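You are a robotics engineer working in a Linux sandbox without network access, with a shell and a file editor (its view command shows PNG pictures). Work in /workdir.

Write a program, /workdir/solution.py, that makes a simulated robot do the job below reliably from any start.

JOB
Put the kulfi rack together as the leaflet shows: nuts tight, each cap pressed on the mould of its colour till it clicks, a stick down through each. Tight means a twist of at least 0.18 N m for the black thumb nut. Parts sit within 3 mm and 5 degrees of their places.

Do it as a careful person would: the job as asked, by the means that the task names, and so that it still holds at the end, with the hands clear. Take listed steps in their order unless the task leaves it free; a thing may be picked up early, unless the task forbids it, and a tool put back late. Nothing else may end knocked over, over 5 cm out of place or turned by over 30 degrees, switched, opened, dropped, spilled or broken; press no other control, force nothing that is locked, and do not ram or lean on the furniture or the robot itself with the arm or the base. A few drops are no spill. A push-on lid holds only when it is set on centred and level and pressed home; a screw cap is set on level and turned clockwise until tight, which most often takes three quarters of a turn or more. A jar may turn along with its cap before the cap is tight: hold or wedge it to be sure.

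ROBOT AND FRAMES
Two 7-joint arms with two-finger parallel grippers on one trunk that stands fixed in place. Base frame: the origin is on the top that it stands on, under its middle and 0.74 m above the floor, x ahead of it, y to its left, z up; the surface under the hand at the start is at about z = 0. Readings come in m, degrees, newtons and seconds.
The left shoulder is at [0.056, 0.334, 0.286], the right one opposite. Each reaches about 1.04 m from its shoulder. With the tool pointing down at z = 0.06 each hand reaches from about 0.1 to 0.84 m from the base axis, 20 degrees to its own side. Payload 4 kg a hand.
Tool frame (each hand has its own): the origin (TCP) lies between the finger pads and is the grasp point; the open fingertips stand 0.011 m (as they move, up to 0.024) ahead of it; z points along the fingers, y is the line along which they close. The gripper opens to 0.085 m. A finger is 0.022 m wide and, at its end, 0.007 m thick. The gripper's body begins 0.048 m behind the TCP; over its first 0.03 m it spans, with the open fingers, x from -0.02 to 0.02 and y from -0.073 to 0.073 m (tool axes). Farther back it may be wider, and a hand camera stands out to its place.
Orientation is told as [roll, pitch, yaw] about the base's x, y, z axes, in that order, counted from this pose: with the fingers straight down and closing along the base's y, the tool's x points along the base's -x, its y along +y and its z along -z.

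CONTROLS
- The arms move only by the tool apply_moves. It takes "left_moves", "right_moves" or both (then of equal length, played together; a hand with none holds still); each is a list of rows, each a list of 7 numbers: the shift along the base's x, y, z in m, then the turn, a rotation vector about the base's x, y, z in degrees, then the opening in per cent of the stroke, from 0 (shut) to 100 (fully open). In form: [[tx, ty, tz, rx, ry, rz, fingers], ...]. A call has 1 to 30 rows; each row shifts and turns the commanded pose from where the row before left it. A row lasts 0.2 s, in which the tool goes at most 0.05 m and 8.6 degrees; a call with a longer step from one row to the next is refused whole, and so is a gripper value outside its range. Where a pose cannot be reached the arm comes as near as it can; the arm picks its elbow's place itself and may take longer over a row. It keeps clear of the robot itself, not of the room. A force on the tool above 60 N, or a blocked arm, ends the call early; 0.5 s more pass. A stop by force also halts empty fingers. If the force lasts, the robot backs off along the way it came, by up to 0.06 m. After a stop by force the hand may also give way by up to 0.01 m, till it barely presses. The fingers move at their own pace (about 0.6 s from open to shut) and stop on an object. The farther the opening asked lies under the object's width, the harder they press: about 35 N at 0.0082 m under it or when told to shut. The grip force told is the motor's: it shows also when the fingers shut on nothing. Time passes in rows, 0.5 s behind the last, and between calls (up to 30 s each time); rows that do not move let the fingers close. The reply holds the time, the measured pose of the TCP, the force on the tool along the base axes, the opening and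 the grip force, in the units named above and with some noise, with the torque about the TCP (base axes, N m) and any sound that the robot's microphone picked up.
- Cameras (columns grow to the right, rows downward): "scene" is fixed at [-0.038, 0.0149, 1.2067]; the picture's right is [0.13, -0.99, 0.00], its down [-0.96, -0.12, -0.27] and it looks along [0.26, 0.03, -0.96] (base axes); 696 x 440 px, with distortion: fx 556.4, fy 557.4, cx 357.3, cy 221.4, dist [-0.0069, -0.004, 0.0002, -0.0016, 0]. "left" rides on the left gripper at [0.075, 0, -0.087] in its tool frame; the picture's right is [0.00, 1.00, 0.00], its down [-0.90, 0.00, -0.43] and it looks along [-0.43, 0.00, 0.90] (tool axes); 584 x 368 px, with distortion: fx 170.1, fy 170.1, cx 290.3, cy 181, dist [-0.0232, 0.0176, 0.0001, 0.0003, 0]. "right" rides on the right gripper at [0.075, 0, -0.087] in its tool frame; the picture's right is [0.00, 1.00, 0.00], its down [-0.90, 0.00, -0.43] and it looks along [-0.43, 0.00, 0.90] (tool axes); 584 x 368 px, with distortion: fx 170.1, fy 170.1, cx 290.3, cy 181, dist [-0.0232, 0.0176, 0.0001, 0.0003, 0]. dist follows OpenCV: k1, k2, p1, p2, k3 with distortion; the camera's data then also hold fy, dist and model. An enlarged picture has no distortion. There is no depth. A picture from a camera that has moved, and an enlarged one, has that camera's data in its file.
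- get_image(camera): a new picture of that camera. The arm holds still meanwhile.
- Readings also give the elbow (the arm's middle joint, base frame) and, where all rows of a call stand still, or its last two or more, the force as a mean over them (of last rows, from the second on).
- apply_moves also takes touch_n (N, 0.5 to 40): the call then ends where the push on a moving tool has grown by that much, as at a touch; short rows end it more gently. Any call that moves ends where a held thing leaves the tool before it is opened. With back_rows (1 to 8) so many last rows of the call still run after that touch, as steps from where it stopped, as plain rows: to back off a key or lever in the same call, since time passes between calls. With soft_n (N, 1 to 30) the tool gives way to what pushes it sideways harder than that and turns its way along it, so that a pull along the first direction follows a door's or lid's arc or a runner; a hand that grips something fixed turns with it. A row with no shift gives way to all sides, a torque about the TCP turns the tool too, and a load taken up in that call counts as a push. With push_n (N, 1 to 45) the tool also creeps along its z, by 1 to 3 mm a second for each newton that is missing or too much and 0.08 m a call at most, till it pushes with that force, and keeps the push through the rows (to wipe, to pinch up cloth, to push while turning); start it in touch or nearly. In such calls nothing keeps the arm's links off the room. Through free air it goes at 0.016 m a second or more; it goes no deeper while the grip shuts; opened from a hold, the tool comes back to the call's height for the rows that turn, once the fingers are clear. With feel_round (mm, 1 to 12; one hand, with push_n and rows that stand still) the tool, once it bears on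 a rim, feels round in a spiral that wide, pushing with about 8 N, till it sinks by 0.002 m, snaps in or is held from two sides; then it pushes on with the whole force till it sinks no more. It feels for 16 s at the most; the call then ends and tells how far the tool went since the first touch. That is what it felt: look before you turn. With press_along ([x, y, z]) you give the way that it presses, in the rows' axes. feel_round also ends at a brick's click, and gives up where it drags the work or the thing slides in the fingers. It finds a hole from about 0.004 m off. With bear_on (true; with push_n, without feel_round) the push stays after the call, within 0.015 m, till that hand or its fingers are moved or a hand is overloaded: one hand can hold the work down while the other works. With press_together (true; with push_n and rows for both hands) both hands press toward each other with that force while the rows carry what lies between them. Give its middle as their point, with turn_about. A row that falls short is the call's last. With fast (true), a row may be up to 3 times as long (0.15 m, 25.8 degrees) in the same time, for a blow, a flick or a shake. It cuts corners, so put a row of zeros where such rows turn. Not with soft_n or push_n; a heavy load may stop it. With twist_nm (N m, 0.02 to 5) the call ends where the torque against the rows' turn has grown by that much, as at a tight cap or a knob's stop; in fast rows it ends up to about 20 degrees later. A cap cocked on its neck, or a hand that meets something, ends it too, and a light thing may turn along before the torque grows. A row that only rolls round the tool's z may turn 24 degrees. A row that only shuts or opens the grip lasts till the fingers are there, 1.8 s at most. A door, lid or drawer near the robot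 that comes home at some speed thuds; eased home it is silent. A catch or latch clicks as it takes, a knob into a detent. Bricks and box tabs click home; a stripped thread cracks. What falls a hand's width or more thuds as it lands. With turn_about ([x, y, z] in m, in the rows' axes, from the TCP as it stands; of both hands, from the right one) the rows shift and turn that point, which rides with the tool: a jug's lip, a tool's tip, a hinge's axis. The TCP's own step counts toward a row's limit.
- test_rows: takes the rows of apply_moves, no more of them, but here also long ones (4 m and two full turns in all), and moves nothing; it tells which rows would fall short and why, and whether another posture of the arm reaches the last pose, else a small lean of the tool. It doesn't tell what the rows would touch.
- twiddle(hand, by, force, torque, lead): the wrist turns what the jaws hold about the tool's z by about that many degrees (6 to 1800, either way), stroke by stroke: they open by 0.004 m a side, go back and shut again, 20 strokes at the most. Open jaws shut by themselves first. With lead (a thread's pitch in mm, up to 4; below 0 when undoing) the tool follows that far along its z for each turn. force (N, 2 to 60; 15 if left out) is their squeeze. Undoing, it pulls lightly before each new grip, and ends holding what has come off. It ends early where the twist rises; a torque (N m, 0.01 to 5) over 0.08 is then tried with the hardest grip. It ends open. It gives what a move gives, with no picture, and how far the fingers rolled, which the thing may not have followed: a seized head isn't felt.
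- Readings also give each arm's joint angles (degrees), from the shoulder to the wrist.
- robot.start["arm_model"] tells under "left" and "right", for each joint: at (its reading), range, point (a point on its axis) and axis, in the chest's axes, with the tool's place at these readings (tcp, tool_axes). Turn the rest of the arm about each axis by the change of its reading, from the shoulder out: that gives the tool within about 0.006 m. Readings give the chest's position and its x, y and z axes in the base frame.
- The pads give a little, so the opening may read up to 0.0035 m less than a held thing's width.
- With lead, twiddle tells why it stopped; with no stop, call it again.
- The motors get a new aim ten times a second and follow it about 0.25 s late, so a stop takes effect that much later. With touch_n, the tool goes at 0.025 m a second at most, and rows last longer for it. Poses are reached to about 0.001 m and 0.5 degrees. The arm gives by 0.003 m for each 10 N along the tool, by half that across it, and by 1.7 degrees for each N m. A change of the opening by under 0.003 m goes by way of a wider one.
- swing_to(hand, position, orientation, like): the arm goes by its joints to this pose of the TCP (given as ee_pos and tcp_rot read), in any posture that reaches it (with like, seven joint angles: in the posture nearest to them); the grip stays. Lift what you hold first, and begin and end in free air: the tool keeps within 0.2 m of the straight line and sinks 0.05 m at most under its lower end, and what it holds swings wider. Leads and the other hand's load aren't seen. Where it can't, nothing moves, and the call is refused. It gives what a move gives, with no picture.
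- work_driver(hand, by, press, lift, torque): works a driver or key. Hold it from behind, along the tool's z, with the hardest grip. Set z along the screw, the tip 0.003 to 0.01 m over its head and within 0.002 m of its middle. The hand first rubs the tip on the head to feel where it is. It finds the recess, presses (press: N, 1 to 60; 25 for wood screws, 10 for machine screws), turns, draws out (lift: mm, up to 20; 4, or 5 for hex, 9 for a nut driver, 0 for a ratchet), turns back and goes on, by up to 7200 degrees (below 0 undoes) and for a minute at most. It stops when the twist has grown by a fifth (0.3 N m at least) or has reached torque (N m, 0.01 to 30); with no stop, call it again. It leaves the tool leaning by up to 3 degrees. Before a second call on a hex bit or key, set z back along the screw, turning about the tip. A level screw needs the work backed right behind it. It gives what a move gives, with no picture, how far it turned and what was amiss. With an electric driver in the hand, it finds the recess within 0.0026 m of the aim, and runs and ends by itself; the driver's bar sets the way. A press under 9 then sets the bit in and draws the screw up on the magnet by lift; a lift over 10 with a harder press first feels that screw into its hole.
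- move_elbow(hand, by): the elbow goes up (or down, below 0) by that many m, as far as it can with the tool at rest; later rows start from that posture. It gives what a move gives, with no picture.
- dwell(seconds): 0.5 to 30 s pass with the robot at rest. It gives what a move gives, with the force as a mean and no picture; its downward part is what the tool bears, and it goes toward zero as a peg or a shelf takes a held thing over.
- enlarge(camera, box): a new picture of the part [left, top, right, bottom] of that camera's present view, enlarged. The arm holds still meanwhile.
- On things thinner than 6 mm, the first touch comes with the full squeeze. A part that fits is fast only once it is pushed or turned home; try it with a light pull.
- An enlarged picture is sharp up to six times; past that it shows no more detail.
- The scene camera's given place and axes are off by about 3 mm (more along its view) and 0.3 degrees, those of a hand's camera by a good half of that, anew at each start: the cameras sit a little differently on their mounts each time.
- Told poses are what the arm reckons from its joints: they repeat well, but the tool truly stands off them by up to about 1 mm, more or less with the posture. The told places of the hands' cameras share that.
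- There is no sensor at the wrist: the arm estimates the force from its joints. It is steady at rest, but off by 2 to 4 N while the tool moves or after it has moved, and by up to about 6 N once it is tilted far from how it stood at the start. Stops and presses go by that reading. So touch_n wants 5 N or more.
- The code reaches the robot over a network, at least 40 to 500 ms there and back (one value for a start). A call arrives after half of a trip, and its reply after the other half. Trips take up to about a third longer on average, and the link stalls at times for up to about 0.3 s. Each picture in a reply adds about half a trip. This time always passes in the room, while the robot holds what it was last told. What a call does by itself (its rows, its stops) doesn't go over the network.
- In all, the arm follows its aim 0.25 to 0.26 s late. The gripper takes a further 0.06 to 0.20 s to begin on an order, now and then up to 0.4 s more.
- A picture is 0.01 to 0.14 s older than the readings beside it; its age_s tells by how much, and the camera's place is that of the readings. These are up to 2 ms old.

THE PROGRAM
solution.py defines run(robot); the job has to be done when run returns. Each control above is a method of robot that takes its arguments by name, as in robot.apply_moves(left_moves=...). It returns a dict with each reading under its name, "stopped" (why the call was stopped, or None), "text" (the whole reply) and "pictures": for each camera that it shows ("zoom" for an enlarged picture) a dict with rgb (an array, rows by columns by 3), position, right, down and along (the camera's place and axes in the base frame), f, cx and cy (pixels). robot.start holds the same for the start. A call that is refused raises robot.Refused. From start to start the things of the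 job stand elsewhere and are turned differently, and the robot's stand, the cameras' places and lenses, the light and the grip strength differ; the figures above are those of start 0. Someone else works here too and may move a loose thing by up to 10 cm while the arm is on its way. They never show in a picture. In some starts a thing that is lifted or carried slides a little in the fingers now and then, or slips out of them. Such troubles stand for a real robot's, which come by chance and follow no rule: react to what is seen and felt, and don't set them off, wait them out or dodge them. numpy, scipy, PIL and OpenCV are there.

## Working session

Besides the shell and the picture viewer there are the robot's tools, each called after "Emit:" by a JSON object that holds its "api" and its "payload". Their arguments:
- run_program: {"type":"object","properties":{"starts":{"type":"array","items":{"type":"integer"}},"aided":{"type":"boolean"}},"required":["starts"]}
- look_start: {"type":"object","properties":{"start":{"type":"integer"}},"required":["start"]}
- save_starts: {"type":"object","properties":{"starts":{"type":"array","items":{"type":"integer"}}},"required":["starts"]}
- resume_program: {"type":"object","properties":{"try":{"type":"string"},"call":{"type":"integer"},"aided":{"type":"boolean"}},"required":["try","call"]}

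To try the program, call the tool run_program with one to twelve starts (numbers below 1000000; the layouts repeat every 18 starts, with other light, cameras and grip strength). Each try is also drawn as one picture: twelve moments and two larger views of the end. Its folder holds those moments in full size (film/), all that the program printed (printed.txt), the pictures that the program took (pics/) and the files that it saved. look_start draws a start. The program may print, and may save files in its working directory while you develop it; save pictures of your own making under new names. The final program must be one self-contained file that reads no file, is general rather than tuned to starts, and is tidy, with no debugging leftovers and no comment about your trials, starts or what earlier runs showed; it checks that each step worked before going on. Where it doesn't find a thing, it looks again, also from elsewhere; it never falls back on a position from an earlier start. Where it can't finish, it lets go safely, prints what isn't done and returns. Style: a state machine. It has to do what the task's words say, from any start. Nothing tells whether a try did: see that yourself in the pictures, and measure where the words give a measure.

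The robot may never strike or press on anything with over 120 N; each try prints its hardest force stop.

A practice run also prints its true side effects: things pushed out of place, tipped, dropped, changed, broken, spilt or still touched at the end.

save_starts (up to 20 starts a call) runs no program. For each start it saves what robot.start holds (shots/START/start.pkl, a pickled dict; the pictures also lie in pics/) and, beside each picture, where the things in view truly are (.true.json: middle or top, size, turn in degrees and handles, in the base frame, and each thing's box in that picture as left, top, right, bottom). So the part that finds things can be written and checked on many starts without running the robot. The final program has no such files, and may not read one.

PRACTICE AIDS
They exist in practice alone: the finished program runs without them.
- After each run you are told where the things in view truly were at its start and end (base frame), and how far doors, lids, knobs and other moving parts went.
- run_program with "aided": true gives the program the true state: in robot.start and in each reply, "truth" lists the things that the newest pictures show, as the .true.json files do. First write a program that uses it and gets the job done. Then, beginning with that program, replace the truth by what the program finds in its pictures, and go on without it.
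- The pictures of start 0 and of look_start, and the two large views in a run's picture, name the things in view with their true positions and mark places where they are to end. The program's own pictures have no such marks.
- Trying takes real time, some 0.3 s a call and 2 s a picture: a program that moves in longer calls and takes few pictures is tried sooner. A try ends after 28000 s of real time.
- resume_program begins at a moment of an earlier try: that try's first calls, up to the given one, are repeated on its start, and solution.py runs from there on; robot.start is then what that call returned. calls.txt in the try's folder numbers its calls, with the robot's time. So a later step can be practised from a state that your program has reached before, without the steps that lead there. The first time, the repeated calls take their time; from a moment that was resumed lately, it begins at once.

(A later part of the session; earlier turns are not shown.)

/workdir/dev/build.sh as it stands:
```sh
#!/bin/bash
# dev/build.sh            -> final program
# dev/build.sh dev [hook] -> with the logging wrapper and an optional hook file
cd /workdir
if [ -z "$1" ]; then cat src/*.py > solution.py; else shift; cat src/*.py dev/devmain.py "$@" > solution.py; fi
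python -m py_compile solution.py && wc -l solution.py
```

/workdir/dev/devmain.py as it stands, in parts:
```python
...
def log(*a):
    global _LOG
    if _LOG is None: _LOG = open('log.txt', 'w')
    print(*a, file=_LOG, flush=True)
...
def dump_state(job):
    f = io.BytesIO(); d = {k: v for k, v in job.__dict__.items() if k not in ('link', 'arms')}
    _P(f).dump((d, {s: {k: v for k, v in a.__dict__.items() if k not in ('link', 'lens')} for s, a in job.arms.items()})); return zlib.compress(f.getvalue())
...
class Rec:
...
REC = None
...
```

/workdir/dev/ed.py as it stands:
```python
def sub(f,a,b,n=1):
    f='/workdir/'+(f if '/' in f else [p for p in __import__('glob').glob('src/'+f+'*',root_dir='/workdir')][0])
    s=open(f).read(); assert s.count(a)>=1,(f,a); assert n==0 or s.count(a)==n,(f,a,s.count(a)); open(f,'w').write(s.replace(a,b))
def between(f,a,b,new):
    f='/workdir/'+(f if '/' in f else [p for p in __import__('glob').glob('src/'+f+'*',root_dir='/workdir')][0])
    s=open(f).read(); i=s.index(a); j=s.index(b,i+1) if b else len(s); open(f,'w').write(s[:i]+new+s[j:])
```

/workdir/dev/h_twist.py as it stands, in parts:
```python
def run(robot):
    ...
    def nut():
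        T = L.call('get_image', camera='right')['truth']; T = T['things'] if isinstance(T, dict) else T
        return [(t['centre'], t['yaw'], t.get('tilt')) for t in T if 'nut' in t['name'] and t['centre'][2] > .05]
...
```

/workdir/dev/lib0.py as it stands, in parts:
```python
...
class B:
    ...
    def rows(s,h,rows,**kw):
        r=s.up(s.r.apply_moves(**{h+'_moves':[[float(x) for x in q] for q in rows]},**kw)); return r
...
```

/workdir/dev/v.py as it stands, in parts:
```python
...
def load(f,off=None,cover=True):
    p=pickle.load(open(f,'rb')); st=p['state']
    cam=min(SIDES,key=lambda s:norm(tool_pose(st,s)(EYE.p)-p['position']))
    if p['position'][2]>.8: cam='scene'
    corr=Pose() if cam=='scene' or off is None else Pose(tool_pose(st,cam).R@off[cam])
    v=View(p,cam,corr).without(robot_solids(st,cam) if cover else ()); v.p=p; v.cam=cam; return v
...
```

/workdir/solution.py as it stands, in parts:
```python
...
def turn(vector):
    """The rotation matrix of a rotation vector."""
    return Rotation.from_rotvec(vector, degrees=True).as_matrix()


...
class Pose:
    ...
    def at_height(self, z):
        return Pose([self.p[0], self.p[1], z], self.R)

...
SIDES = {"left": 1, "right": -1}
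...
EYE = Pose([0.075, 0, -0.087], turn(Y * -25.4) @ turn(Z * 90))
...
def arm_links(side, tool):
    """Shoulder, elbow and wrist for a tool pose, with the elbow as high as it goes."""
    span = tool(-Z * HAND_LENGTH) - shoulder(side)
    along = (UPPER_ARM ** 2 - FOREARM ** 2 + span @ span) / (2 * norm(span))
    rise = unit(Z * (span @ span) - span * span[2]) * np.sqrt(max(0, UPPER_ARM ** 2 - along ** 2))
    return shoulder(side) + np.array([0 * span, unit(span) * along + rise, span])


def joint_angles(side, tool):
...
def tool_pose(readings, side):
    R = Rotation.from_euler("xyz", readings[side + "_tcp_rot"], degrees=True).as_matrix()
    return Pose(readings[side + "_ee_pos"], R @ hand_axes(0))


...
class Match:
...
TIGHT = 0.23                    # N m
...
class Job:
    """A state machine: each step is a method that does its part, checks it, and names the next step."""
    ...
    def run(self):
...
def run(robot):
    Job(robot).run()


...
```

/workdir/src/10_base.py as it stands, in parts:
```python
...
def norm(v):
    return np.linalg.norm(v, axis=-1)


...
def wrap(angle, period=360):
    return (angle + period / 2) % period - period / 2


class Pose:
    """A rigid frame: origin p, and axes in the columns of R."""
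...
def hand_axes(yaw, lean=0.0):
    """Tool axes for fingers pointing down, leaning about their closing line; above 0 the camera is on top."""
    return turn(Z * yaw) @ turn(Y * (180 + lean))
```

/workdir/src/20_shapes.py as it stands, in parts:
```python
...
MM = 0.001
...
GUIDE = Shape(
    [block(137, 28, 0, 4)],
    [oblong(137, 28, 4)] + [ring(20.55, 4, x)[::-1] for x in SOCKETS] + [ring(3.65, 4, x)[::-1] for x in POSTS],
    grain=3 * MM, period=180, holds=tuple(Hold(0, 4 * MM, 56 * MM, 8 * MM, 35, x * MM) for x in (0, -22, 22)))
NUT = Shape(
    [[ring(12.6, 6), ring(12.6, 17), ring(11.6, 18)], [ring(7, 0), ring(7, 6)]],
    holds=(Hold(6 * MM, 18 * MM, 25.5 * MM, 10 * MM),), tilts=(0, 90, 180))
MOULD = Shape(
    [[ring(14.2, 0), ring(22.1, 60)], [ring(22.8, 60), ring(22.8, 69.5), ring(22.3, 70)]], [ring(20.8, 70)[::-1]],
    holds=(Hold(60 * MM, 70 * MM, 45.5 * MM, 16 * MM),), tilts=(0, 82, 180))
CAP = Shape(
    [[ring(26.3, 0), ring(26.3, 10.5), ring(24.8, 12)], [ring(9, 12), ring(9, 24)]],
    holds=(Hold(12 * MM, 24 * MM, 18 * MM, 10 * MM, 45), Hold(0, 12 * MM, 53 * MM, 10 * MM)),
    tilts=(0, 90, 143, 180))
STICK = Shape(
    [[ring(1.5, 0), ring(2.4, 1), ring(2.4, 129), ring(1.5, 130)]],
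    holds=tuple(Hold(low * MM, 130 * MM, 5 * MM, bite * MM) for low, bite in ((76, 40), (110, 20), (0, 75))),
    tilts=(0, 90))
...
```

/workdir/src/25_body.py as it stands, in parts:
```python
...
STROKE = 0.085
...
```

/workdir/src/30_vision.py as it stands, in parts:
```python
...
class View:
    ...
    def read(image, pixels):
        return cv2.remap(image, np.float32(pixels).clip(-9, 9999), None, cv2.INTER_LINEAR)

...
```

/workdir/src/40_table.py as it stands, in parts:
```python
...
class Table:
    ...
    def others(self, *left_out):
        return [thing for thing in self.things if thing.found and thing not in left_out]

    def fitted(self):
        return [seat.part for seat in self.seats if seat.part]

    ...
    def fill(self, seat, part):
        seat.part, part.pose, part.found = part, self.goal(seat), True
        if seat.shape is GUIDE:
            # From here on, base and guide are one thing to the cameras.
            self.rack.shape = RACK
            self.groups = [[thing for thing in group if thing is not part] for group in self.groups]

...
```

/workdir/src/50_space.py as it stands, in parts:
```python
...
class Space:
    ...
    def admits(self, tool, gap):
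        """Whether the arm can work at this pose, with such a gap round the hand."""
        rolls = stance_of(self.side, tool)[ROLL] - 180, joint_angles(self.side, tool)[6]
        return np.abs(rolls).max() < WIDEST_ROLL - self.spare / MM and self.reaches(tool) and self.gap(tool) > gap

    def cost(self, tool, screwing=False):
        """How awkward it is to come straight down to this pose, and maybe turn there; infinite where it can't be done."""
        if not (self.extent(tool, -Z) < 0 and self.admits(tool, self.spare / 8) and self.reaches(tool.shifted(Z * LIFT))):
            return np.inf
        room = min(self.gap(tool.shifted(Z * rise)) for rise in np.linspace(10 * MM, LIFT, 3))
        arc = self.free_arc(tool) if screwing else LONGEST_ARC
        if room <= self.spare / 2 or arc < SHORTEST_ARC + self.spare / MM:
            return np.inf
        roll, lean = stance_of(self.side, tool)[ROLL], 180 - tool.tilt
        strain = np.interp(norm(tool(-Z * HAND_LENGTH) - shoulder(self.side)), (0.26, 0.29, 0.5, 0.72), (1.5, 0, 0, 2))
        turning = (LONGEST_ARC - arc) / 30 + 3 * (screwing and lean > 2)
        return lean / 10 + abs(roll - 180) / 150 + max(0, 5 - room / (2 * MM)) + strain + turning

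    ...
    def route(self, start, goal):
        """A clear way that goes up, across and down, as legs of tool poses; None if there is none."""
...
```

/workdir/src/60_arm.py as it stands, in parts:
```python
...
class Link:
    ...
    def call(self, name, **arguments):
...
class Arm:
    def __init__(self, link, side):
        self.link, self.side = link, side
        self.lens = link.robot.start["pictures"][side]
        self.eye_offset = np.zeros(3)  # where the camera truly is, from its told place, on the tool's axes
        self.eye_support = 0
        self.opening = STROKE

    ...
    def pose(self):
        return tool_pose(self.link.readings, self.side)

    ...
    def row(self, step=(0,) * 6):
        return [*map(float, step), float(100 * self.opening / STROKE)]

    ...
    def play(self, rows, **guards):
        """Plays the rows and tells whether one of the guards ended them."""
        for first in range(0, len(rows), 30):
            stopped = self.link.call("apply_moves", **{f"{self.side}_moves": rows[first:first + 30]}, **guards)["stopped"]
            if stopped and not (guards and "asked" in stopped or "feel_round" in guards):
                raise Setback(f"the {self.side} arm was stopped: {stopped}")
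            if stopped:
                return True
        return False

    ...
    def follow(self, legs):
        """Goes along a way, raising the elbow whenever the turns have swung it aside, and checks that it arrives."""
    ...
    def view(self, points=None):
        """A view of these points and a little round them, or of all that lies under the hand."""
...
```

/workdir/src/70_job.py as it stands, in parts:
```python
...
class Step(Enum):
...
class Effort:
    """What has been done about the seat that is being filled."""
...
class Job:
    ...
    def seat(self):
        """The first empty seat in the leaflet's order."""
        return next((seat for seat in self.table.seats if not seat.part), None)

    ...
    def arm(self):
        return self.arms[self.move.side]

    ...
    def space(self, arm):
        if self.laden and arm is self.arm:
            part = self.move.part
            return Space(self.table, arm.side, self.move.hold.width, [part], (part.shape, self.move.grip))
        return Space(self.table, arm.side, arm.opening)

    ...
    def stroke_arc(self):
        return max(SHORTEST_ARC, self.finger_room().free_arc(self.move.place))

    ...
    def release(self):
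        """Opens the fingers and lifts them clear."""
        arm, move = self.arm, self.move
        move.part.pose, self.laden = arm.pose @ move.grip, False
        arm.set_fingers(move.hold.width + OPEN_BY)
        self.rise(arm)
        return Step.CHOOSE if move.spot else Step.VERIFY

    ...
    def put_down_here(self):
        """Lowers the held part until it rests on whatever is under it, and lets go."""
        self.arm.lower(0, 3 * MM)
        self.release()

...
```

```bash
cd /workdir && cat > /tmp/e5.py <<'E'
exec(open('/workdir/dev/ed.py').read())
sub('50','return lean / 10 + abs(roll - 180) / 150 + max(0, 5 - room / (2 * MM)) + strain + turning','return lean / 10 + (lean / 50) ** 2 + abs(roll - 180) / 150 + max(0, 5 - room / (2 * MM)) + strain + turning')
E
python /tmp/e5.py; cat > dev/h_slip.py <<'E'


# ---- practice: drops every part once, skips the screwing, and gives up single seats
P_SLIP = {GUIDE: .35, NUT: 1, MOULD: .8, CAP: .8, STICK: 1}; COLLECT = True
class S: job = None; step = None; seat = None; when = None; rng = None; fallen = None; results = []
_get = Rec.__getattr__
def _getattr(s, name):
    f = _get(s, name)
    if name != 'apply_moves': return f
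    def g(**kw):
        job = S.job
        if job and job.laden and S.when == S.step and len(kw) == 1 and (S.step != 'aim' or S.rng.random() < .6 or job.seat.shape is not STICK):
            (key, rows), = kw.items(); i = int(S.rng.integers(S.step == 'grasp', len(rows))); S.when = None
            wide = 100 * (job.move.hold.width + .012) / STROKE
            f(**{key: rows[:i] + [r[:6] + [wide] for r in (rows + [[0] * 7] * 2)[i:i + 3]]})
            r = dict(f(**{key: [[0] * 6 + rows[0][6:]]})); r['stopped'] = 'the held thing left the tool (practice)'
            S.fallen = job.move.part; S.results.append([job.seat.name, S.step, REC.n]); log('  ** SLIP', job.seat.name, S.step, i, len(rows))
            return r
        return f(**kw)
    return g
Rec.__getattr__ = _getattr
def _fallen(job, part):
    out = []
    for cam in ('scene', job.move.side):
        T = job.link.call('get_image', camera=cam)['truth']; T = T['things'] if isinstance(T, dict) else T
        for t in T:
            n = t['name']; sh = GUIDE if 'guide' in n else NUT if 'nut' in n else STICK if 'stick' in n else CAP if 'cap' in n else MOULD if 'mould' in n else None
            if sh is part.shape and (sh not in (CAP, MOULD) or part.look in n) and all(norm(o.middle - t['centre']) > .015 for o in job.table.others(part) if o.shape is sh and o.pose.tilt < 10 and (o in job.table.fitted() or o in S.known)):
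                out.append(t)
    return min(out, key=lambda t: norm(job.arm.pose.p - t['centre']), default=None)
def HOOK(job, name):
    S.job, S.step = job, name
    if S.rng is None: S.rng = np.random.default_rng(int(abs(job.link.robot.start['pictures']['left']['f']) * 1e4) + SEED)
    if job.seat is not S.seat:
        if S.results and len(S.results[-1]) < 5 and S.seat and S.results[-1][0] == S.seat.name: S.results[-1].append(f'OK@{REC.n}' if S.seat.part else f'FAIL@{REC.n}'); log('  ** RESULT', *S.results[-1])
        S.seat = job.seat
        S.when = S.rng.choice(['grasp', 'carry', 'aim'], p=[.2, .6, .2]) if job.seat and S.rng.random() < P_SLIP[job.seat.shape] else None
    if name == 'grasp': S.known = job.table.others(job.move.part)
    if name == 'choose' and S.fallen:
        part, S.fallen = S.fallen, None; t = _fallen(job, part); arm = job.arm; ns = []
        S.results[-1].append(t and f"{np.round(np.array(t['centre'])*1e3).astype(int)} t{t.get('tilt')}")
        if t and COLLECT:
            c = np.array(t['centre']); y0 = arm.pose.yaw; done = []
            for yaw in (0, 100, -100, 180, 50, -50):
                R = hand_axes(y0 + yaw); pose = Pose(np.r_[c[:2] + S.rng.normal(0, .02, 2), .21], R); sp = job.space(arm)
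                if len(done) < 3 and all(abs(wrap(yaw - d)) > 70 for d in done) and sp.admits(pose, .02) and (legs := sp.route(arm.pose, pose)) is not None:
                    with suppress(Setback):
                        arm.follow(legs); arm.view(); arm.view(c + (part.shape.radius + .03) * np.array([X, -X, Y, -Y])); ns.append(REC.n); done.append(yaw)
        log('  ** COLLECT', ns, t); pickle.dump((REC.n, 'STATE', 'collect', dump_state(job)), REC.f)
    if name == 'screw':
        job.arm.play([job.arm.row((0, 0, 0, 0, 0, -8))] * int(min(job.stroke_arc(), 150) / 8), push_n=5, turn_about=((job.arm.pose @ job.move.grip).p - job.arm.pose.p).tolist())
        job.release(); job.table.fill(job.seat, job.move.part); job.effort = Effort(); return Step.CHOOSE
    if name == 'survey' and job.effort.surveys == 2 or name == 'choose' and job.effort.tries >= 8: name = 'finish'
    if name == 'finish' and job.seat:
        if job.laden:
            with suppress(Setback): job.put_down_here()
        s = job.seat; job.laden = False; job.effort = Effort()
        gone = [x for x in job.table.seats if not x.part and (x is s or s.shape in (MOULD, CAP) and s.look in x.name or s.shape is GUIDE and x.shape is NUT)]
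        job.table.seats = [x for x in job.table.seats if x not in gone]
        return Step.CHOOSE
def print(*a): pass
_print0 = _print
def _print(*a, **k):
    if 'end' not in k:
        for r in S.results: _print0(*r)
        _print0(*a)
SEED = 0
E
dev/build.sh dev dev/h_slip.py
```

```text
1902 solution.py
```

Emit:
{"api": "run_program", "payload": {"starts": [18,19,20,25,26,28,31,32], "aided": true}}

```text
start 18: the program crashed; ended at 0 s after 0 calls; force stops 0; side effects: none; picture: runs/030_start18/film.png
truly, at the start (base frame, m): kulfi rack base middle [0.194, -0.028, 0.031], turned -66.0 degrees; holed guide middle [0.275, -0.35, 0.022], turned -90.0 degrees; pink kulfi mould middle [0.378, 0.309, 0.039], turned 41.0 degrees; bamboo stick middle [0.349, -0.24, 0.069], turned -90.0 degrees; green kulfi mould middle [0.491, 0.211, 0.035], turned -60.0 degrees; bamboo stick middle [0.349, -0.28, 0.069], turned -90.0 degrees; orange kulfi mould middle [0.32, 0.174, 0.039], turned -134.0 degrees; bamboo stick middle [0.353, -0.32, 0.069], turned -90.0 degrees; blue kulfi mould middle [0.509, 0.343, 0.035], turned 102.0 degrees; bamboo stick middle [0.349, -0.36, 0.069], turned -90.0 degrees; black thumb nut middle [0.49, -0.551, 0.009], turned 94.0 degrees; black thumb nut middle [0.161, -0.285, 0.009], turned -124.0 degrees; pink mould cap middle [0.196, 0.457, 0.012], turned 95.0 degrees; green mould cap middle [0.351, 0.036, 0.012], turned -75.0 degrees; orange mould cap middle [0.16, 0.162, 0.012], turned -178.0 degrees; blue mould cap middle [0.146, 0.271, 0.012], turned 78.0 degrees
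truly, at the end (base frame, m): kulfi rack base middle [0.194, -0.028, 0.031], turned -66.0 degrees; holed guide middle [0.275, -0.35, 0.022], turned -90.0 degrees; pink kulfi mould middle [0.378, 0.309, 0.039], turned 41.0 degrees; bamboo stick middle [0.349, -0.24, 0.069], turned -90.0 degrees; green kulfi mould middle [0.491, 0.211, 0.035], turned -60.0 degrees; bamboo stick middle [0.349, -0.28, 0.069], turned -90.0 degrees; orange kulfi mould middle [0.32, 0.174, 0.039], turned -134.0 degrees; bamboo stick middle [0.353, -0.32, 0.069], turned -90.0 degrees; blue kulfi mould middle [0.509, 0.343, 0.035], turned 102.0 degrees; bamboo stick middle [0.349, -0.36, 0.069], turned -90.0 degrees; black thumb nut middle [0.49, -0.551, 0.009], turned 94.0 degrees; black thumb nut middle [0.161, -0.285, 0.009], turned -124.0 degrees; pink mould cap middle [0.196, 0.457, 0.012], turned 95.0 degrees; green mould cap middle [0.351, 0.036, 0.012], turned -75.0 degrees; orange mould cap middle [0.16, 0.162, 0.012], turned -178.0 degrees; blue mould cap middle [0.146, 0.271, 0.012], turned 78.0 degrees
Traceback (most recent call last):
  File "solution.py", line 1832, in run
    job.run()
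    ~~~~~~~^^
  File "solution.py", line 1343, in run
    step = getattr(self, step.name.lower())()
  File "solution.py", line 1812, in f
    log(f"[{REC.t:.0f}s #{REC.n}] {name.upper()} {self.seat.name if self.seat else ''}")
    ~~~^^^^^^^^^^^^^^^^^^^^^^^^^^^^^^^^^^^^^^^^^^^^^^^^^^^^^^^^^^^^^^^^^^^^^^^^^^^^^^^^^
  File "solution.py", line 1744, in log
    print(*a, file=_LOG, flush=True)
    ~~~~~^^^^^^^^^^^^^^^^^^^^^^^^^^^
TypeError: print() got an unexpected keyword argument 'file'

During handling of the above exception, another exception occurred:

Traceback (most recent call last):
  File "solution.py", line 1834, in run
    log(traceback.format_exc()); _print(traceback.format_exc()[-900:])
    ~~~^^^^^^^^^^^^^^^^^^^^^^^^
  File "solution.py", line 1744, in log
    print(*a, file=_LOG, flush=True)
    ~~~~~^^^^^^^^^^^^^^^^^^^^^^^^^^^
TypeError: print() got an unexpected keyword argument 'file'

start 19: the program crashed; ended at 0 s after 0 calls; force stops 0; side effects: none; picture: runs/030_start19/film.png
truly, at the start (base frame, m): kulfi rack base middle [0.387, 0.063, 0.031], turned 92.0 degrees; holed guide middle [0.267, -0.255, 0.022], turned -90.0 degrees; pink kulfi mould middle [0.317, 0.47, 0.039], turned -119.0 degrees; bamboo stick middle [0.342, -0.145, 0.069], turned -90.0 degrees; green kulfi mould middle [0.143, 0.389, 0.035], turned 10.0 degrees; bamboo stick middle [0.342, -0.185, 0.069], turned -90.0 degrees; orange kulfi mould middle [0.282, 0.199, 0.035], turned -111.0 degrees; bamboo stick middle [0.345, -0.226, 0.069], turned -90.0 degrees; blue kulfi mould middle [0.171, 0.304, 0.035], turned 13.0 degrees; bamboo stick middle [0.341, -0.265, 0.069], turned -90.0 degrees; black thumb nut middle [0.393, -0.258, 0.013],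 turned 92.0 degrees; black thumb nut middle [0.501, -0.286, 0.009], turned 9.0 degrees; pink mould cap middle [0.186, 0.211, 0.012], turned 94.0 degrees; green mould cap middle [0.178, 0.532, 0.012], turned -45.0 degrees; orange mould cap middle [0.558, 0.509, 0.012], turned 19.0 degrees; blue mould cap middle [0.236, 0.084, 0.012], turned 125.0 degrees
truly, at the end (base frame, m): kulfi rack base middle [0.387, 0.063, 0.031], turned 92.0 degrees; holed guide middle [0.267, -0.255, 0.022], turned -90.0 degrees; pink kulfi mould middle [0.317, 0.47, 0.039], turned -119.0 degrees; bamboo stick middle [0.342, -0.145, 0.069], turned -90.0 degrees; green kulfi mould middle [0.143, 0.389, 0.035], turned 10.0 degrees; bamboo stick middle [0.342, -0.185, 0.069], turned -90.0 degrees; orange kulfi mould middle [0.282, 0.199, 0.035], turned -111.0 degrees; bamboo stick middle [0.345, -0.226, 0.069], turned -90.0 degrees; blue kulfi mould middle [0.171, 0.304, 0.035], turned 13.0 degrees; bamboo stick middle [0.341, -0.265, 0.069], turned -90.0 degrees; black thumb nut middle [0.393, -0.258, 0.013], turned 92.0 degrees; black thumb nut middle [0.501, -0.286, 0.009], turned 9.0 degrees; pink mould cap middle [0.186, 0.211, 0.012], turned 94.0 degrees; green mould cap middle [0.178, 0.532, 0.012], turned -45.0 degrees; orange mould cap middle [0.558, 0.509, 0.012], turned 19.0 degrees; blue mould cap middle [0.236, 0.084, 0.012], turned 125.0 degrees
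Traceback (most recent call last):
  File "solution.py", line 1832, in run
    job.run()
    ~~~~~~~^^
  File "solution.py", line 1343, in run
    step = getattr(self, step.name.lower())()
  File "solution.py", line 1812, in f
    log(f"[{REC.t:.0f}s #{REC.n}] {name.upper()} {self.seat.name if self.seat else ''}")
    ~~~^^^^^^^^^^^^^^^^^^^^^^^^^^^^^^^^^^^^^^^^^^^^^^^^^^^^^^^^^^^^^^^^^^^^^^^^^^^^^^^^^
  File "solution.py", line 1744, in log
    print(*a, file=_LOG, flush=True)
    ~~~~~^^^^^^^^^^^^^^^^^^^^^^^^^^^
TypeError: print() got an unexpected keyword argument 'file'

During handling of the above exception, another exception occurred:

Traceback (most recent call last):
  File "solution.py", line 1834, in run
    log(traceback.format_exc()); _print(traceback.format_exc()[-900:])
    ~~~^^^^^^^^^^^^^^^^^^^^^^^^
  File "solution.py", line 1744, in log
    print(*a, file=_LOG, flush=True)
    ~~~~~^^^^^^^^^^^^^^^^^^^^^^^^^^^
TypeError: print() got an unexpected keyword argument 'file'

start 20: the program crashed; ended at 0 s after 0 calls; force stops 0; side effects: none; picture: runs/030_start20/film.png
truly, at the start (base frame, m): kulfi rack base middle [0.303, -0.084, 0.031], turned -93.0 degrees; holed guide middle [0.215, -0.399, 0.022], turned -95.0 degrees; pink kulfi mould middle [0.351, 0.238, 0.039], turned 32.0 degrees; bamboo stick middle [0.298, -0.295, 0.069], turned -95.0 degrees; green kulfi mould middle [0.462, 0.182, 0.035], turned -173.0 degrees; bamboo stick middle [0.295, -0.335, 0.069], turned -95.0 degrees; orange kulfi mould middle [0.201, -0.022, 0.035], turned -121.0 degrees; bamboo stick middle [0.295, -0.376, 0.069], turned -95.0 degrees; blue kulfi mould middle [0.113, 0.131, 0.035], turned 171.0 degrees; bamboo stick middle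 [0.288, -0.415, 0.069], turned -95.0 degrees; black thumb nut middle [0.294, -0.526, 0.013], turned 28.0 degrees; black thumb nut middle [0.457, -0.492, 0.009], turned -179.0 degrees; pink mould cap middle [0.072, 0.224, 0.012], turned 21.0 degrees; green mould cap middle [0.237, 0.195, 0.016], turned -149.0 degrees; orange mould cap middle [0.24, 0.421, 0.012], turned -57.0 degrees; blue mould cap middle [0.55, 0.268, 0.012], turned -37.0 degrees
truly, at the end (base frame, m): kulfi rack base middle [0.303, -0.084, 0.031], turned -93.0 degrees; holed guide middle [0.215, -0.399, 0.022], turned -95.0 degrees; pink kulfi mould middle [0.351, 0.238, 0.039], turned 32.0 degrees; bamboo stick middle [0.298, -0.295, 0.069], turned -95.0 degrees; green kulfi mould middle [0.462, 0.182, 0.035], turned -173.0 degrees; bamboo stick middle [0.295, -0.335, 0.069], turned -95.0 degrees; orange kulfi mould middle [0.201, -0.022, 0.035], turned -121.0 degrees; bamboo stick middle [0.295, -0.376, 0.069], turned -95.0 degrees; blue kulfi mould middle [0.113, 0.131, 0.035], turned 171.0 degrees; bamboo stick middle [0.288, -0.415, 0.069], turned -95.0 degrees; black thumb nut middle [0.294, -0.526, 0.013], turned 28.0 degrees; black thumb nut middle [0.457, -0.492, 0.009], turned -179.0 degrees; pink mould cap middle [0.072, 0.224, 0.012], turned 21.0 degrees; green mould cap middle [0.237, 0.195, 0.016], turned -149.0 degrees; orange mould cap middle [0.24, 0.421, 0.012], turned -57.0 degrees; blue mould cap middle [0.55, 0.268, 0.012], turned -37.0 degrees
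Traceback (most recent call last):
  File "solution.py", line 1832, in run
    job.run()
    ~~~~~~~^^
  File "solution.py", line 1343, in run
    step = getattr(self, step.name.lower())()
  File "solution.py", line 1812, in f
    log(f"[{REC.t:.0f}s #{REC.n}] {name.upper()} {self.seat.name if self.seat else ''}")
    ~~~^^^^^^^^^^^^^^^^^^^^^^^^^^^^^^^^^^^^^^^^^^^^^^^^^^^^^^^^^^^^^^^^^^^^^^^^^^^^^^^^^
  File "solution.py", line 1744, in log
    print(*a, file=_LOG, flush=True)
    ~~~~~^^^^^^^^^^^^^^^^^^^^^^^^^^^
TypeError: print() got an unexpected keyword argument 'file'

During handling of the above exception, another exception occurred:

Traceback (most recent call last):
  File "solution.py", line 1834, in run
    log(traceback.format_exc()); _print(traceback.format_exc()[-900:])
    ~~~^^^^^^^^^^^^^^^^^^^^^^^^
  File "solution.py", line 1744, in log
    print(*a, file=_LOG, flush=True)
    ~~~~~^^^^^^^^^^^^^^^^^^^^^^^^^^^
TypeError: print() got an unexpected keyword argument 'file'

start 25: the program crashed; ended at 0 s after 0 calls; force stops 0; side effects: none; picture: runs/030_start25/film.png
truly, at the start (base frame, m): kulfi rack base middle [0.374, -0.128, 0.031], turned -75.0 degrees; holed guide middle [0.275, -0.45, 0.022], turned -90.0 degrees; pink kulfi mould middle [0.281, 0.121, 0.039], turned 9.0 degrees; bamboo stick middle [0.349, -0.34, 0.069], turned -90.0 degrees; green kulfi mould middle [0.11, 0.146, 0.035], turned 27.0 degrees; bamboo stick middle [0.349, -0.38, 0.069], turned -90.0 degrees; orange kulfi mould middle [0.415, 0.288, 0.039], turned 141.0 degrees; bamboo stick middle [0.353, -0.42, 0.069], turned -90.0 degrees; blue kulfi mould middle [0.248, -0.016, 0.035], turned -42.0 degrees; bamboo stick middle [0.349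, -0.459, 0.069], turned -90.0 degrees; black thumb nut middle [0.194, -0.361, 0.009], turned -173.0 degrees; black thumb nut middle [0.556, -0.464, 0.009], turned 118.0 degrees; pink mould cap middle [0.292, 0.22, 0.016], turned -90.0 degrees; green mould cap middle [0.417, 0.398, 0.012], turned -105.0 degrees; orange mould cap middle [0.292, 0.29, 0.016], turned -90.0 degrees; blue mould cap middle [0.215, 0.345, 0.012], turned -29.0 degrees
truly, at the end (base frame, m): kulfi rack base middle [0.374, -0.128, 0.031], turned -75.0 degrees; holed guide middle [0.275, -0.45, 0.022], turned -90.0 degrees; pink kulfi mould middle [0.281, 0.121, 0.039], turned 9.0 degrees; bamboo stick middle [0.349, -0.34, 0.069], turned -90.0 degrees; green kulfi mould middle [0.11, 0.146, 0.035], turned 27.0 degrees; bamboo stick middle [0.349, -0.38, 0.069], turned -90.0 degrees; orange kulfi mould middle [0.415, 0.288, 0.039], turned 141.0 degrees; bamboo stick middle [0.353, -0.42, 0.069], turned -90.0 degrees; blue kulfi mould middle [0.248, -0.016, 0.035], turned -42.0 degrees; bamboo stick middle [0.349, -0.459, 0.069], turned -90.0 degrees; black thumb nut middle [0.194, -0.361, 0.009], turned -173.0 degrees; black thumb nut middle [0.556, -0.464, 0.009], turned 118.0 degrees; pink mould cap middle [0.292, 0.22, 0.016], turned -90.0 degrees; green mould cap middle [0.417, 0.398, 0.012], turned -105.0 degrees; orange mould cap middle [0.292, 0.29, 0.016], turned -90.0 degrees; blue mould cap middle [0.215, 0.345, 0.012], turned -29.0 degrees
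Traceback (most recent call last):
  File "solution.py", line 1832, in run
    job.run()
    ~~~~~~~^^
  File "solution.py", line 1343, in run
    step = getattr(self, step.name.lower())()
  File "solution.py", line 1812, in f
    log(f"[{REC.t:.0f}s #{REC.n}] {name.upper()} {self.seat.name if self.seat else ''}")
    ~~~^^^^^^^^^^^^^^^^^^^^^^^^^^^^^^^^^^^^^^^^^^^^^^^^^^^^^^^^^^^^^^^^^^^^^^^^^^^^^^^^^
  File "solution.py", line 1744, in log
    print(*a, file=_LOG, flush=True)
    ~~~~~^^^^^^^^^^^^^^^^^^^^^^^^^^^
TypeError: print() got an unexpected keyword argument 'file'

During handling of the above exception, another exception occurred:

Traceback (most recent call last):
  File "solution.py", line 1834, in run
    log(traceback.format_exc()); _print(traceback.format_exc()[-900:])
    ~~~^^^^^^^^^^^^^^^^^^^^^^^^
  File "solution.py", line 1744, in log
    print(*a, file=_LOG, flush=True)
    ~~~~~^^^^^^^^^^^^^^^^^^^^^^^^^^^
TypeError: print() got an unexpected keyword argument 'file'

start 26: the program crashed; ended at 0 s after 0 calls; force stops 0; side effects: none; picture: runs/030_start26/film.png
truly, at the start (base frame, m): kulfi rack base middle [0.359, -0.12, 0.031], turned -91.0 degrees; holed guide middle [0.272, -0.46, 0.022], turned -87.0 degrees; pink kulfi mould middle [0.456, 0.274, 0.035], turned 119.0 degrees; bamboo stick middle [0.341, -0.346, 0.069], turned -87.0 degrees; green kulfi mould middle [0.413, 0.086, 0.039], turned 31.0 degrees; bamboo stick middle [0.345, -0.386, 0.069], turned -87.0 degrees; orange kulfi mould middle [0.241, -0.107, 0.035], turned 67.0 degrees; bamboo stick middle [0.348, -0.427, 0.069], turned -87.0 degrees; blue kulfi mould middle [0.47, 0.19, 0.035], turned -15.0 degrees; bamboo stick middle [0.35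, -0.467, 0.069], turned -87.0 degrees; black thumb nut middle [0.572, -0.523, 0.009], turned -95.0 degrees; black thumb nut middle [0.422, -0.522, 0.013], turned -154.0 degrees; pink mould cap middle [0.292, 0.22, 0.016], turned -90.0 degrees; green mould cap middle [0.295, 0.129, 0.016], turned 113.0 degrees; orange mould cap middle [0.196, 0.38, 0.012], turned 169.0 degrees; blue mould cap middle [0.107, 0.216, 0.012], turned 38.0 degrees
truly, at the end (base frame, m): kulfi rack base middle [0.359, -0.12, 0.031], turned -91.0 degrees; holed guide middle [0.272, -0.46, 0.022], turned -87.0 degrees; pink kulfi mould middle [0.456, 0.274, 0.035], turned 119.0 degrees; bamboo stick middle [0.341, -0.346, 0.069], turned -87.0 degrees; green kulfi mould middle [0.413, 0.086, 0.039], turned 31.0 degrees; bamboo stick middle [0.345, -0.386, 0.069], turned -87.0 degrees; orange kulfi mould middle [0.241, -0.107, 0.035], turned 67.0 degrees; bamboo stick middle [0.348, -0.427, 0.069], turned -87.0 degrees; blue kulfi mould middle [0.47, 0.19, 0.035], turned -15.0 degrees; bamboo stick middle [0.35, -0.467, 0.069], turned -87.0 degrees; black thumb nut middle [0.572, -0.523, 0.009], turned -95.0 degrees; black thumb nut middle [0.422, -0.522, 0.013], turned -154.0 degrees; pink mould cap middle [0.292, 0.22, 0.016], turned -90.0 degrees; green mould cap middle [0.295, 0.129, 0.016], turned 113.0 degrees; orange mould cap middle [0.196, 0.38, 0.012], turned 169.0 degrees; blue mould cap middle [0.107, 0.216, 0.012], turned 38.0 degrees
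Traceback (most recent call last):
  File "solution.py", line 1832, in run
    job.run()
    ~~~~~~~^^
  File "solution.py", line 1343, in run
    step = getattr(self, step.name.lower())()
  File "solution.py", line 1812, in f
    log(f"[{REC.t:.0f}s #{REC.n}] {name.upper()} {self.seat.name if self.seat else ''}")
    ~~~^^^^^^^^^^^^^^^^^^^^^^^^^^^^^^^^^^^^^^^^^^^^^^^^^^^^^^^^^^^^^^^^^^^^^^^^^^^^^^^^^
  File "solution.py", line 1744, in log
    print(*a, file=_LOG, flush=True)
    ~~~~~^^^^^^^^^^^^^^^^^^^^^^^^^^^
TypeError: print() got an unexpected keyword argument 'file'

During handling of the above exception, another exception occurred:

Traceback (most recent call last):
  File "solution.py", line 1834, in run
    log(traceback.format_exc()); _print(traceback.format_exc()[-900:])
    ~~~^^^^^^^^^^^^^^^^^^^^^^^^
  File "solution.py", line 1744, in log
    print(*a, file=_LOG, flush=True)
    ~~~~~^^^^^^^^^^^^^^^^^^^^^^^^^^^
TypeError: print() got an unexpected keyword argument 'file'

start 28: the program crashed; ended at 0 s after 0 calls; force stops 0; side effects: none; picture: runs/030_start28/film.png
truly, at the start (base frame, m): kulfi rack base middle [0.394, -0.136, 0.031], turned -96.0 degrees; holed guide middle [0.275, -0.45, 0.022], turned -90.0 degrees; pink kulfi mould middle [0.222, -0.039, 0.035], turned -38.0 degrees; bamboo stick middle [0.349, -0.339, 0.069], turned -90.0 degrees; green kulfi mould middle [0.386, 0.058, 0.039], turned -134.0 degrees; bamboo stick middle [0.349, -0.38, 0.069], turned -90.0 degrees; orange kulfi mould middle [0.459, 0.314, 0.035], turned -7.0 degrees; bamboo stick middle [0.35, -0.42, 0.069], turned -90.0 degrees; blue kulfi mould middle [0.491, 0.197, 0.035], turned -163.0 degrees; bamboo stick middle [0.349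, -0.46, 0.069], turned -90.0 degrees; black thumb nut middle [0.396, -0.415, 0.013], turned -137.0 degrees; black thumb nut middle [0.505, -0.434, 0.009], turned 176.0 degrees; pink mould cap middle [0.317, 0.152, 0.016], turned 107.0 degrees; green mould cap middle [0.25, -0.229, 0.012], turned 85.0 degrees; orange mould cap middle [0.077, 0.101, 0.012], turned -42.0 degrees; blue mould cap middle [0.156, 0.299, 0.012], turned -154.0 degrees
truly, at the end (base frame, m): kulfi rack base middle [0.394, -0.136, 0.031], turned -96.0 degrees; holed guide middle [0.275, -0.45, 0.022], turned -90.0 degrees; pink kulfi mould middle [0.222, -0.039, 0.035], turned -38.0 degrees; bamboo stick middle [0.349, -0.339, 0.069], turned -90.0 degrees; green kulfi mould middle [0.386, 0.058, 0.039], turned -134.0 degrees; bamboo stick middle [0.349, -0.38, 0.069], turned -90.0 degrees; orange kulfi mould middle [0.459, 0.314, 0.035], turned -7.0 degrees; bamboo stick middle [0.35, -0.42, 0.069], turned -90.0 degrees; blue kulfi mould middle [0.491, 0.197, 0.035], turned -163.0 degrees; bamboo stick middle [0.349, -0.46, 0.069], turned -90.0 degrees; black thumb nut middle [0.396, -0.415, 0.013], turned -137.0 degrees; black thumb nut middle [0.505, -0.434, 0.009], turned 176.0 degrees; pink mould cap middle [0.317, 0.152, 0.016], turned 107.0 degrees; green mould cap middle [0.25, -0.229, 0.012], turned 85.0 degrees; orange mould cap middle [0.077, 0.101, 0.012], turned -42.0 degrees; blue mould cap middle [0.156, 0.299, 0.012], turned -154.0 degrees
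Traceback (most recent call last):
  File "solution.py", line 1832, in run
    job.run()
    ~~~~~~~^^
  File "solution.py", line 1343, in run
    step = getattr(self, step.name.lower())()
  File "solution.py", line 1812, in f
    log(f"[{REC.t:.0f}s #{REC.n}] {name.upper()} {self.seat.name if self.seat else ''}")
    ~~~^^^^^^^^^^^^^^^^^^^^^^^^^^^^^^^^^^^^^^^^^^^^^^^^^^^^^^^^^^^^^^^^^^^^^^^^^^^^^^^^^
  File "solution.py", line 1744, in log
    print(*a, file=_LOG, flush=True)
    ~~~~~^^^^^^^^^^^^^^^^^^^^^^^^^^^
TypeError: print() got an unexpected keyword argument 'file'

During handling of the above exception, another exception occurred:

Traceback (most recent call last):
  File "solution.py", line 1834, in run
    log(traceback.format_exc()); _print(traceback.format_exc()[-900:])
    ~~~^^^^^^^^^^^^^^^^^^^^^^^^
  File "solution.py", line 1744, in log
    print(*a, file=_LOG, flush=True)
    ~~~~~^^^^^^^^^^^^^^^^^^^^^^^^^^^
TypeError: print() got an unexpected keyword argument 'file'

start 31: the program crashed; ended at 0 s after 0 calls; force stops 0; side effects: none; picture: runs/030_start31/film.png
truly, at the start (base frame, m): kulfi rack base middle [0.359, -0.13, 0.031], turned -90.0 degrees; holed guide middle [0.275, -0.45, 0.022], turned -90.0 degrees; pink kulfi mould middle [0.264, -0.075, 0.035], turned 131.0 degrees; bamboo stick middle [0.349, -0.34, 0.069], turned -90.0 degrees; green kulfi mould middle [0.551, 0.289, 0.035], turned -100.0 degrees; bamboo stick middle [0.349, -0.38, 0.069], turned -90.0 degrees; orange kulfi mould middle [0.419, 0.061, 0.039], turned 25.0 degrees; bamboo stick middle [0.35, -0.42, 0.069], turned -90.0 degrees; blue kulfi mould middle [0.309, 0.278, 0.039], turned -47.0 degrees; bamboo stick middle [0.349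, -0.46, 0.069], turned -90.0 degrees; black thumb nut middle [0.272, -0.252, 0.009], turned 100.0 degrees; black thumb nut middle [0.457, -0.669, 0.009], turned 34.0 degrees; pink mould cap middle [0.12, 0.128, 0.012], turned -88.0 degrees; green mould cap middle [0.211, 0.006, 0.012], turned 12.0 degrees; orange mould cap middle [0.297, 0.101, 0.016], turned -10.0 degrees; blue mould cap middle [0.188, 0.361, 0.012], turned 50.0 degrees
truly, at the end (base frame, m): kulfi rack base middle [0.359, -0.13, 0.031], turned -90.0 degrees; holed guide middle [0.275, -0.45, 0.022], turned -90.0 degrees; pink kulfi mould middle [0.264, -0.075, 0.035], turned 131.0 degrees; bamboo stick middle [0.349, -0.34, 0.069], turned -90.0 degrees; green kulfi mould middle [0.551, 0.289, 0.035], turned -100.0 degrees; bamboo stick middle [0.349, -0.38, 0.069], turned -90.0 degrees; orange kulfi mould middle [0.419, 0.061, 0.039], turned 25.0 degrees; bamboo stick middle [0.35, -0.42, 0.069], turned -90.0 degrees; blue kulfi mould middle [0.309, 0.278, 0.039], turned -47.0 degrees; bamboo stick middle [0.349, -0.46, 0.069], turned -90.0 degrees; black thumb nut middle [0.272, -0.252, 0.009], turned 100.0 degrees; black thumb nut middle [0.457, -0.669, 0.009], turned 34.0 degrees; pink mould cap middle [0.12, 0.128, 0.012], turned -88.0 degrees; green mould cap middle [0.211, 0.006, 0.012], turned 12.0 degrees; orange mould cap middle [0.297, 0.101, 0.016], turned -10.0 degrees; blue mould cap middle [0.188, 0.361, 0.012], turned 50.0 degrees
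Traceback (most recent call last):
  File "solution.py", line 1832, in run
    job.run()
    ~~~~~~~^^
  File "solution.py", line 1343, in run
    step = getattr(self, step.name.lower())()
  File "solution.py", line 1812, in f
    log(f"[{REC.t:.0f}s #{REC.n}] {name.upper()} {self.seat.name if self.seat else ''}")
    ~~~^^^^^^^^^^^^^^^^^^^^^^^^^^^^^^^^^^^^^^^^^^^^^^^^^^^^^^^^^^^^^^^^^^^^^^^^^^^^^^^^^
  File "solution.py", line 1744, in log
    print(*a, file=_LOG, flush=True)
    ~~~~~^^^^^^^^^^^^^^^^^^^^^^^^^^^
TypeError: print() got an unexpected keyword argument 'file'

During handling of the above exception, another exception occurred:

Traceback (most recent call last):
  File "solution.py", line 1834, in run
    log(traceback.format_exc()); _print(traceback.format_exc()[-900:])
    ~~~^^^^^^^^^^^^^^^^^^^^^^^^
  File "solution.py", line 1744, in log
    print(*a, file=_LOG, flush=True)
    ~~~~~^^^^^^^^^^^^^^^^^^^^^^^^^^^
TypeError: print() got an unexpected keyword argument 'file'

start 32: the program crashed; ended at 0 s after 0 calls; force stops 0; side effects: none; picture: runs/030_start32/film.png
truly, at the start (base frame, m): kulfi rack base middle [0.398, -0.144, 0.031], turned -89.0 degrees; holed guide middle [0.275, -0.45, 0.022], turned -90.0 degrees; pink kulfi mould middle [0.296, 0.168, 0.039], turned 140.0 degrees; bamboo stick middle [0.349, -0.34, 0.069], turned -90.0 degrees; green kulfi mould middle [0.397, 0.387, 0.035], turned 164.0 degrees; bamboo stick middle [0.349, -0.38, 0.069], turned -90.0 degrees; orange kulfi mould middle [0.141, 0.214, 0.035], turned 112.0 degrees; bamboo stick middle [0.35, -0.42, 0.069], turned -90.0 degrees; blue kulfi mould middle [0.378, 0.151, 0.039], turned -74.0 degrees; bamboo stick middle [0.349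, -0.46, 0.069], turned -90.0 degrees; black thumb nut middle [0.499, -0.493, 0.009], turned 158.0 degrees; black thumb nut middle [0.483, -0.383, 0.009], turned -75.0 degrees; pink mould cap middle [0.285, -0.092, 0.012], turned -122.0 degrees; green mould cap middle [0.167, -0.239, 0.012], turned -127.0 degrees; orange mould cap middle [0.098, 0.117, 0.012], turned -144.0 degrees; blue mould cap middle [0.272, 0.393, 0.012], turned -104.0 degrees
truly, at the end (base frame, m): kulfi rack base middle [0.398, -0.144, 0.031], turned -89.0 degrees; holed guide middle [0.275, -0.45, 0.022], turned -90.0 degrees; pink kulfi mould middle [0.296, 0.168, 0.039], turned 140.0 degrees; bamboo stick middle [0.349, -0.34, 0.069], turned -90.0 degrees; green kulfi mould middle [0.397, 0.387, 0.035], turned 164.0 degrees; bamboo stick middle [0.349, -0.38, 0.069], turned -90.0 degrees; orange kulfi mould middle [0.141, 0.214, 0.035], turned 112.0 degrees; bamboo stick middle [0.35, -0.42, 0.069], turned -90.0 degrees; blue kulfi mould middle [0.378, 0.151, 0.039], turned -74.0 degrees; bamboo stick middle [0.349, -0.46, 0.069], turned -90.0 degrees; black thumb nut middle [0.499, -0.493, 0.009], turned 158.0 degrees; black thumb nut middle [0.483, -0.383, 0.009], turned -75.0 degrees; pink mould cap middle [0.285, -0.092, 0.012], turned -122.0 degrees; green mould cap middle [0.167, -0.239, 0.012], turned -127.0 degrees; orange mould cap middle [0.098, 0.117, 0.012], turned -144.0 degrees; blue mould cap middle [0.272, 0.393, 0.012], turned -104.0 degrees
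Traceback (most recent call last):
  File "solution.py", line 1832, in run
    job.run()
    ~~~~~~~^^
  File "solution.py", line 1343, in run
    step = getattr(self, step.name.lower())()
  File "solution.py", line 1812, in f
    log(f"[{REC.t:.0f}s #{REC.n}] {name.upper()} {self.seat.name if self.seat else ''}")
    ~~~^^^^^^^^^^^^^^^^^^^^^^^^^^^^^^^^^^^^^^^^^^^^^^^^^^^^^^^^^^^^^^^^^^^^^^^^^^^^^^^^^
  File "solution.py", line 1744, in log
    print(*a, file=_LOG, flush=True)
    ~~~~~^^^^^^^^^^^^^^^^^^^^^^^^^^^
TypeError: print() got an unexpected keyword argument 'file'

During handling of the above exception, another exception occurred:

Traceback (most recent call last):
  File "solution.py", line 1834, in run
    log(traceback.format_exc()); _print(traceback.format_exc()[-900:])
    ~~~^^^^^^^^^^^^^^^^^^^^^^^^
  File "solution.py", line 1744, in log
    print(*a, file=_LOG, flush=True)
    ~~~~~^^^^^^^^^^^^^^^^^^^^^^^^^^^
TypeError: print() got an unexpected keyword argument 'file'
```

```bash
cd /workdir && sed -i '/^def print(\*a): pass$/d' dev/h_slip.py && cat >> dev/h_slip.py <<'E'
def print(*a, **k):
    if 'file' in k: _print0(*a, **k)
E
cat > dev/smoke.py <<'E'
# runs solution.py against a kinematic mock with perfect vision: smoke.py layout [fail probability]
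import sys,os; A=sys.argv[1:]; sys.argv=sys.argv[:1]; os.makedirs('/tmp/smoke',exist_ok=True); os.chdir('/tmp/smoke')
import pickle,numpy as np
G={'__name__':'sol'}; sys.modules['sol']=type(sys)('sol'); exec(compile(open('/workdir/solution.py').read(),'solution.py','exec'),G); globals().update({k:v for k,v in G.items() if not k.startswith('_') and k!='print'})
rng=np.random.default_rng(1); PF=float(A[1]) if len(A)>1 else 0; L=pickle.load(open('/workdir/dev/tables.pkl','rb'))[int(A[0])]; J=[]
_init=Job.__init__
def init(s,r): _init(s,r); J.append(s)
Job.__init__=init
G['fit']=lambda thing,start,*a,**k: Match(start,.7,100)
def search(thing,tilt,floor,views,others,count): return [Pose(p,R).at_height(p[2]*(nm=='GUIDE')) for nm,look,p,R in L if G[nm] is thing.shape and look==thing.look and not tilt]
G['search']=search
class Mock:
    class Refused(Exception): pass
    def __init__(s):
        s.start=pickle.load(open(f'/workdir/shots/{A[0]}/start.pkl','rb')); s.pose={h:tool_pose(s.start,h) for h in SIDES}; s.w={h:.085 for h in SIDES}; s.t=0; s.lost=False
    def r(s,stopped=None,heard=None):
        d=dict(stopped=stopped,heard=heard,t=s.t,text='',truth=[])
        for h in SIDES:
            p=s.pose[h]; m=J[0].move; w=max(s.w[h],m.hold.width if m and m.side==h and not s.lost else 0)
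            d.update({h+'_ee_pos':p.p,h+'_tcp_rot':Rotation.from_matrix(p.R@hand_axes(0).T).as_euler('xyz',degrees=True),h+'_width':w,h+'_gripper_force':30*(w>s.w[h]),h+'_elbow':arm_links(h,p)[1],h+'_joint angles':joint_angles(h,p),h+'_contact_force':[0,0,0]})
        return d
    def apply_moves(s,**k):
        h='left' if 'left_moves' in k else 'right'; rows=np.array(k[h+'_moves']); assert 1<=len(rows)<=30 and norm(rows[:,:3]).max()<=.05 and 0<=rows[:,6].min() and rows[:,6].max()<=100
        for r in rows:
            assert norm(r[3:6])<=8.6 or norm(r[3:6])<=24 and norm(np.cross(r[3:6],s.pose[h].axis))<.5
            s.pose[h]=Pose(s.pose[h].p+r[:3],turn(r[3:6])@s.pose[h].R); s.w[h]=r[6]*.00085; s.t+=.2
            s.lost=J[0].laden and (s.lost or s.w[h]>J[0].move.hold.width)
        return s.r('blocked' if rng.random()<PF else 'as asked' if k.get('twist_nm')==TIGHT else None,'snap' if k.get('push_n',0)>10 else None)
    def swing_to(s,hand,position,orientation,like): s.pose[hand]=Pose(position,Rotation.from_euler('xyz',orientation,degrees=True).as_matrix()@hand_axes(0)); return s.r()
    def move_elbow(s,**k): return s.r()
    def dwell(s,**k): return s.r()
    def get_image(s,camera): return dict(truth=[])
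    def enlarge(s,camera,box):
        c=s.pose[camera]@EYE; return dict(pictures={'zoom':dict(rgb=np.full((120,160,3),99,np.uint8),position=c.p,right=c.R[:,0],down=c.R[:,1],along=c.R[:,2],f=60,cx=80,cy=60)})
run(Mock())
E
dev/build.sh dev dev/h_slip.py; time OMP_NUM_THREADS=1 python dev/smoke.py 8
```

```text
1903 solution.py
first nut carry 63 None OK@90
second nut aim 107 None OK@134
green mould grasp 169 None OK@200
orange mould carry 212 None OK@244
blue mould aim 259 None OK@290
pink cap carry 302 None OK@330
orange cap grasp 365 None OK@391
blue cap grasp 403 None OK@429
stick for the pink cap grasp 442 None OK@474
stick for the green cap carry 488 None OK@520
stick for the orange cap carry 534 None OK@566
stick for the blue cap carry 580 None OK@612
t 331.59999999998973 calls 613 cpu 71
real	1m13.250s
user	1m7.878s
sys	0m3.038s
```

```bash
cd /workdir; rm -rf runs/030_*
```

```text
(no output)
```

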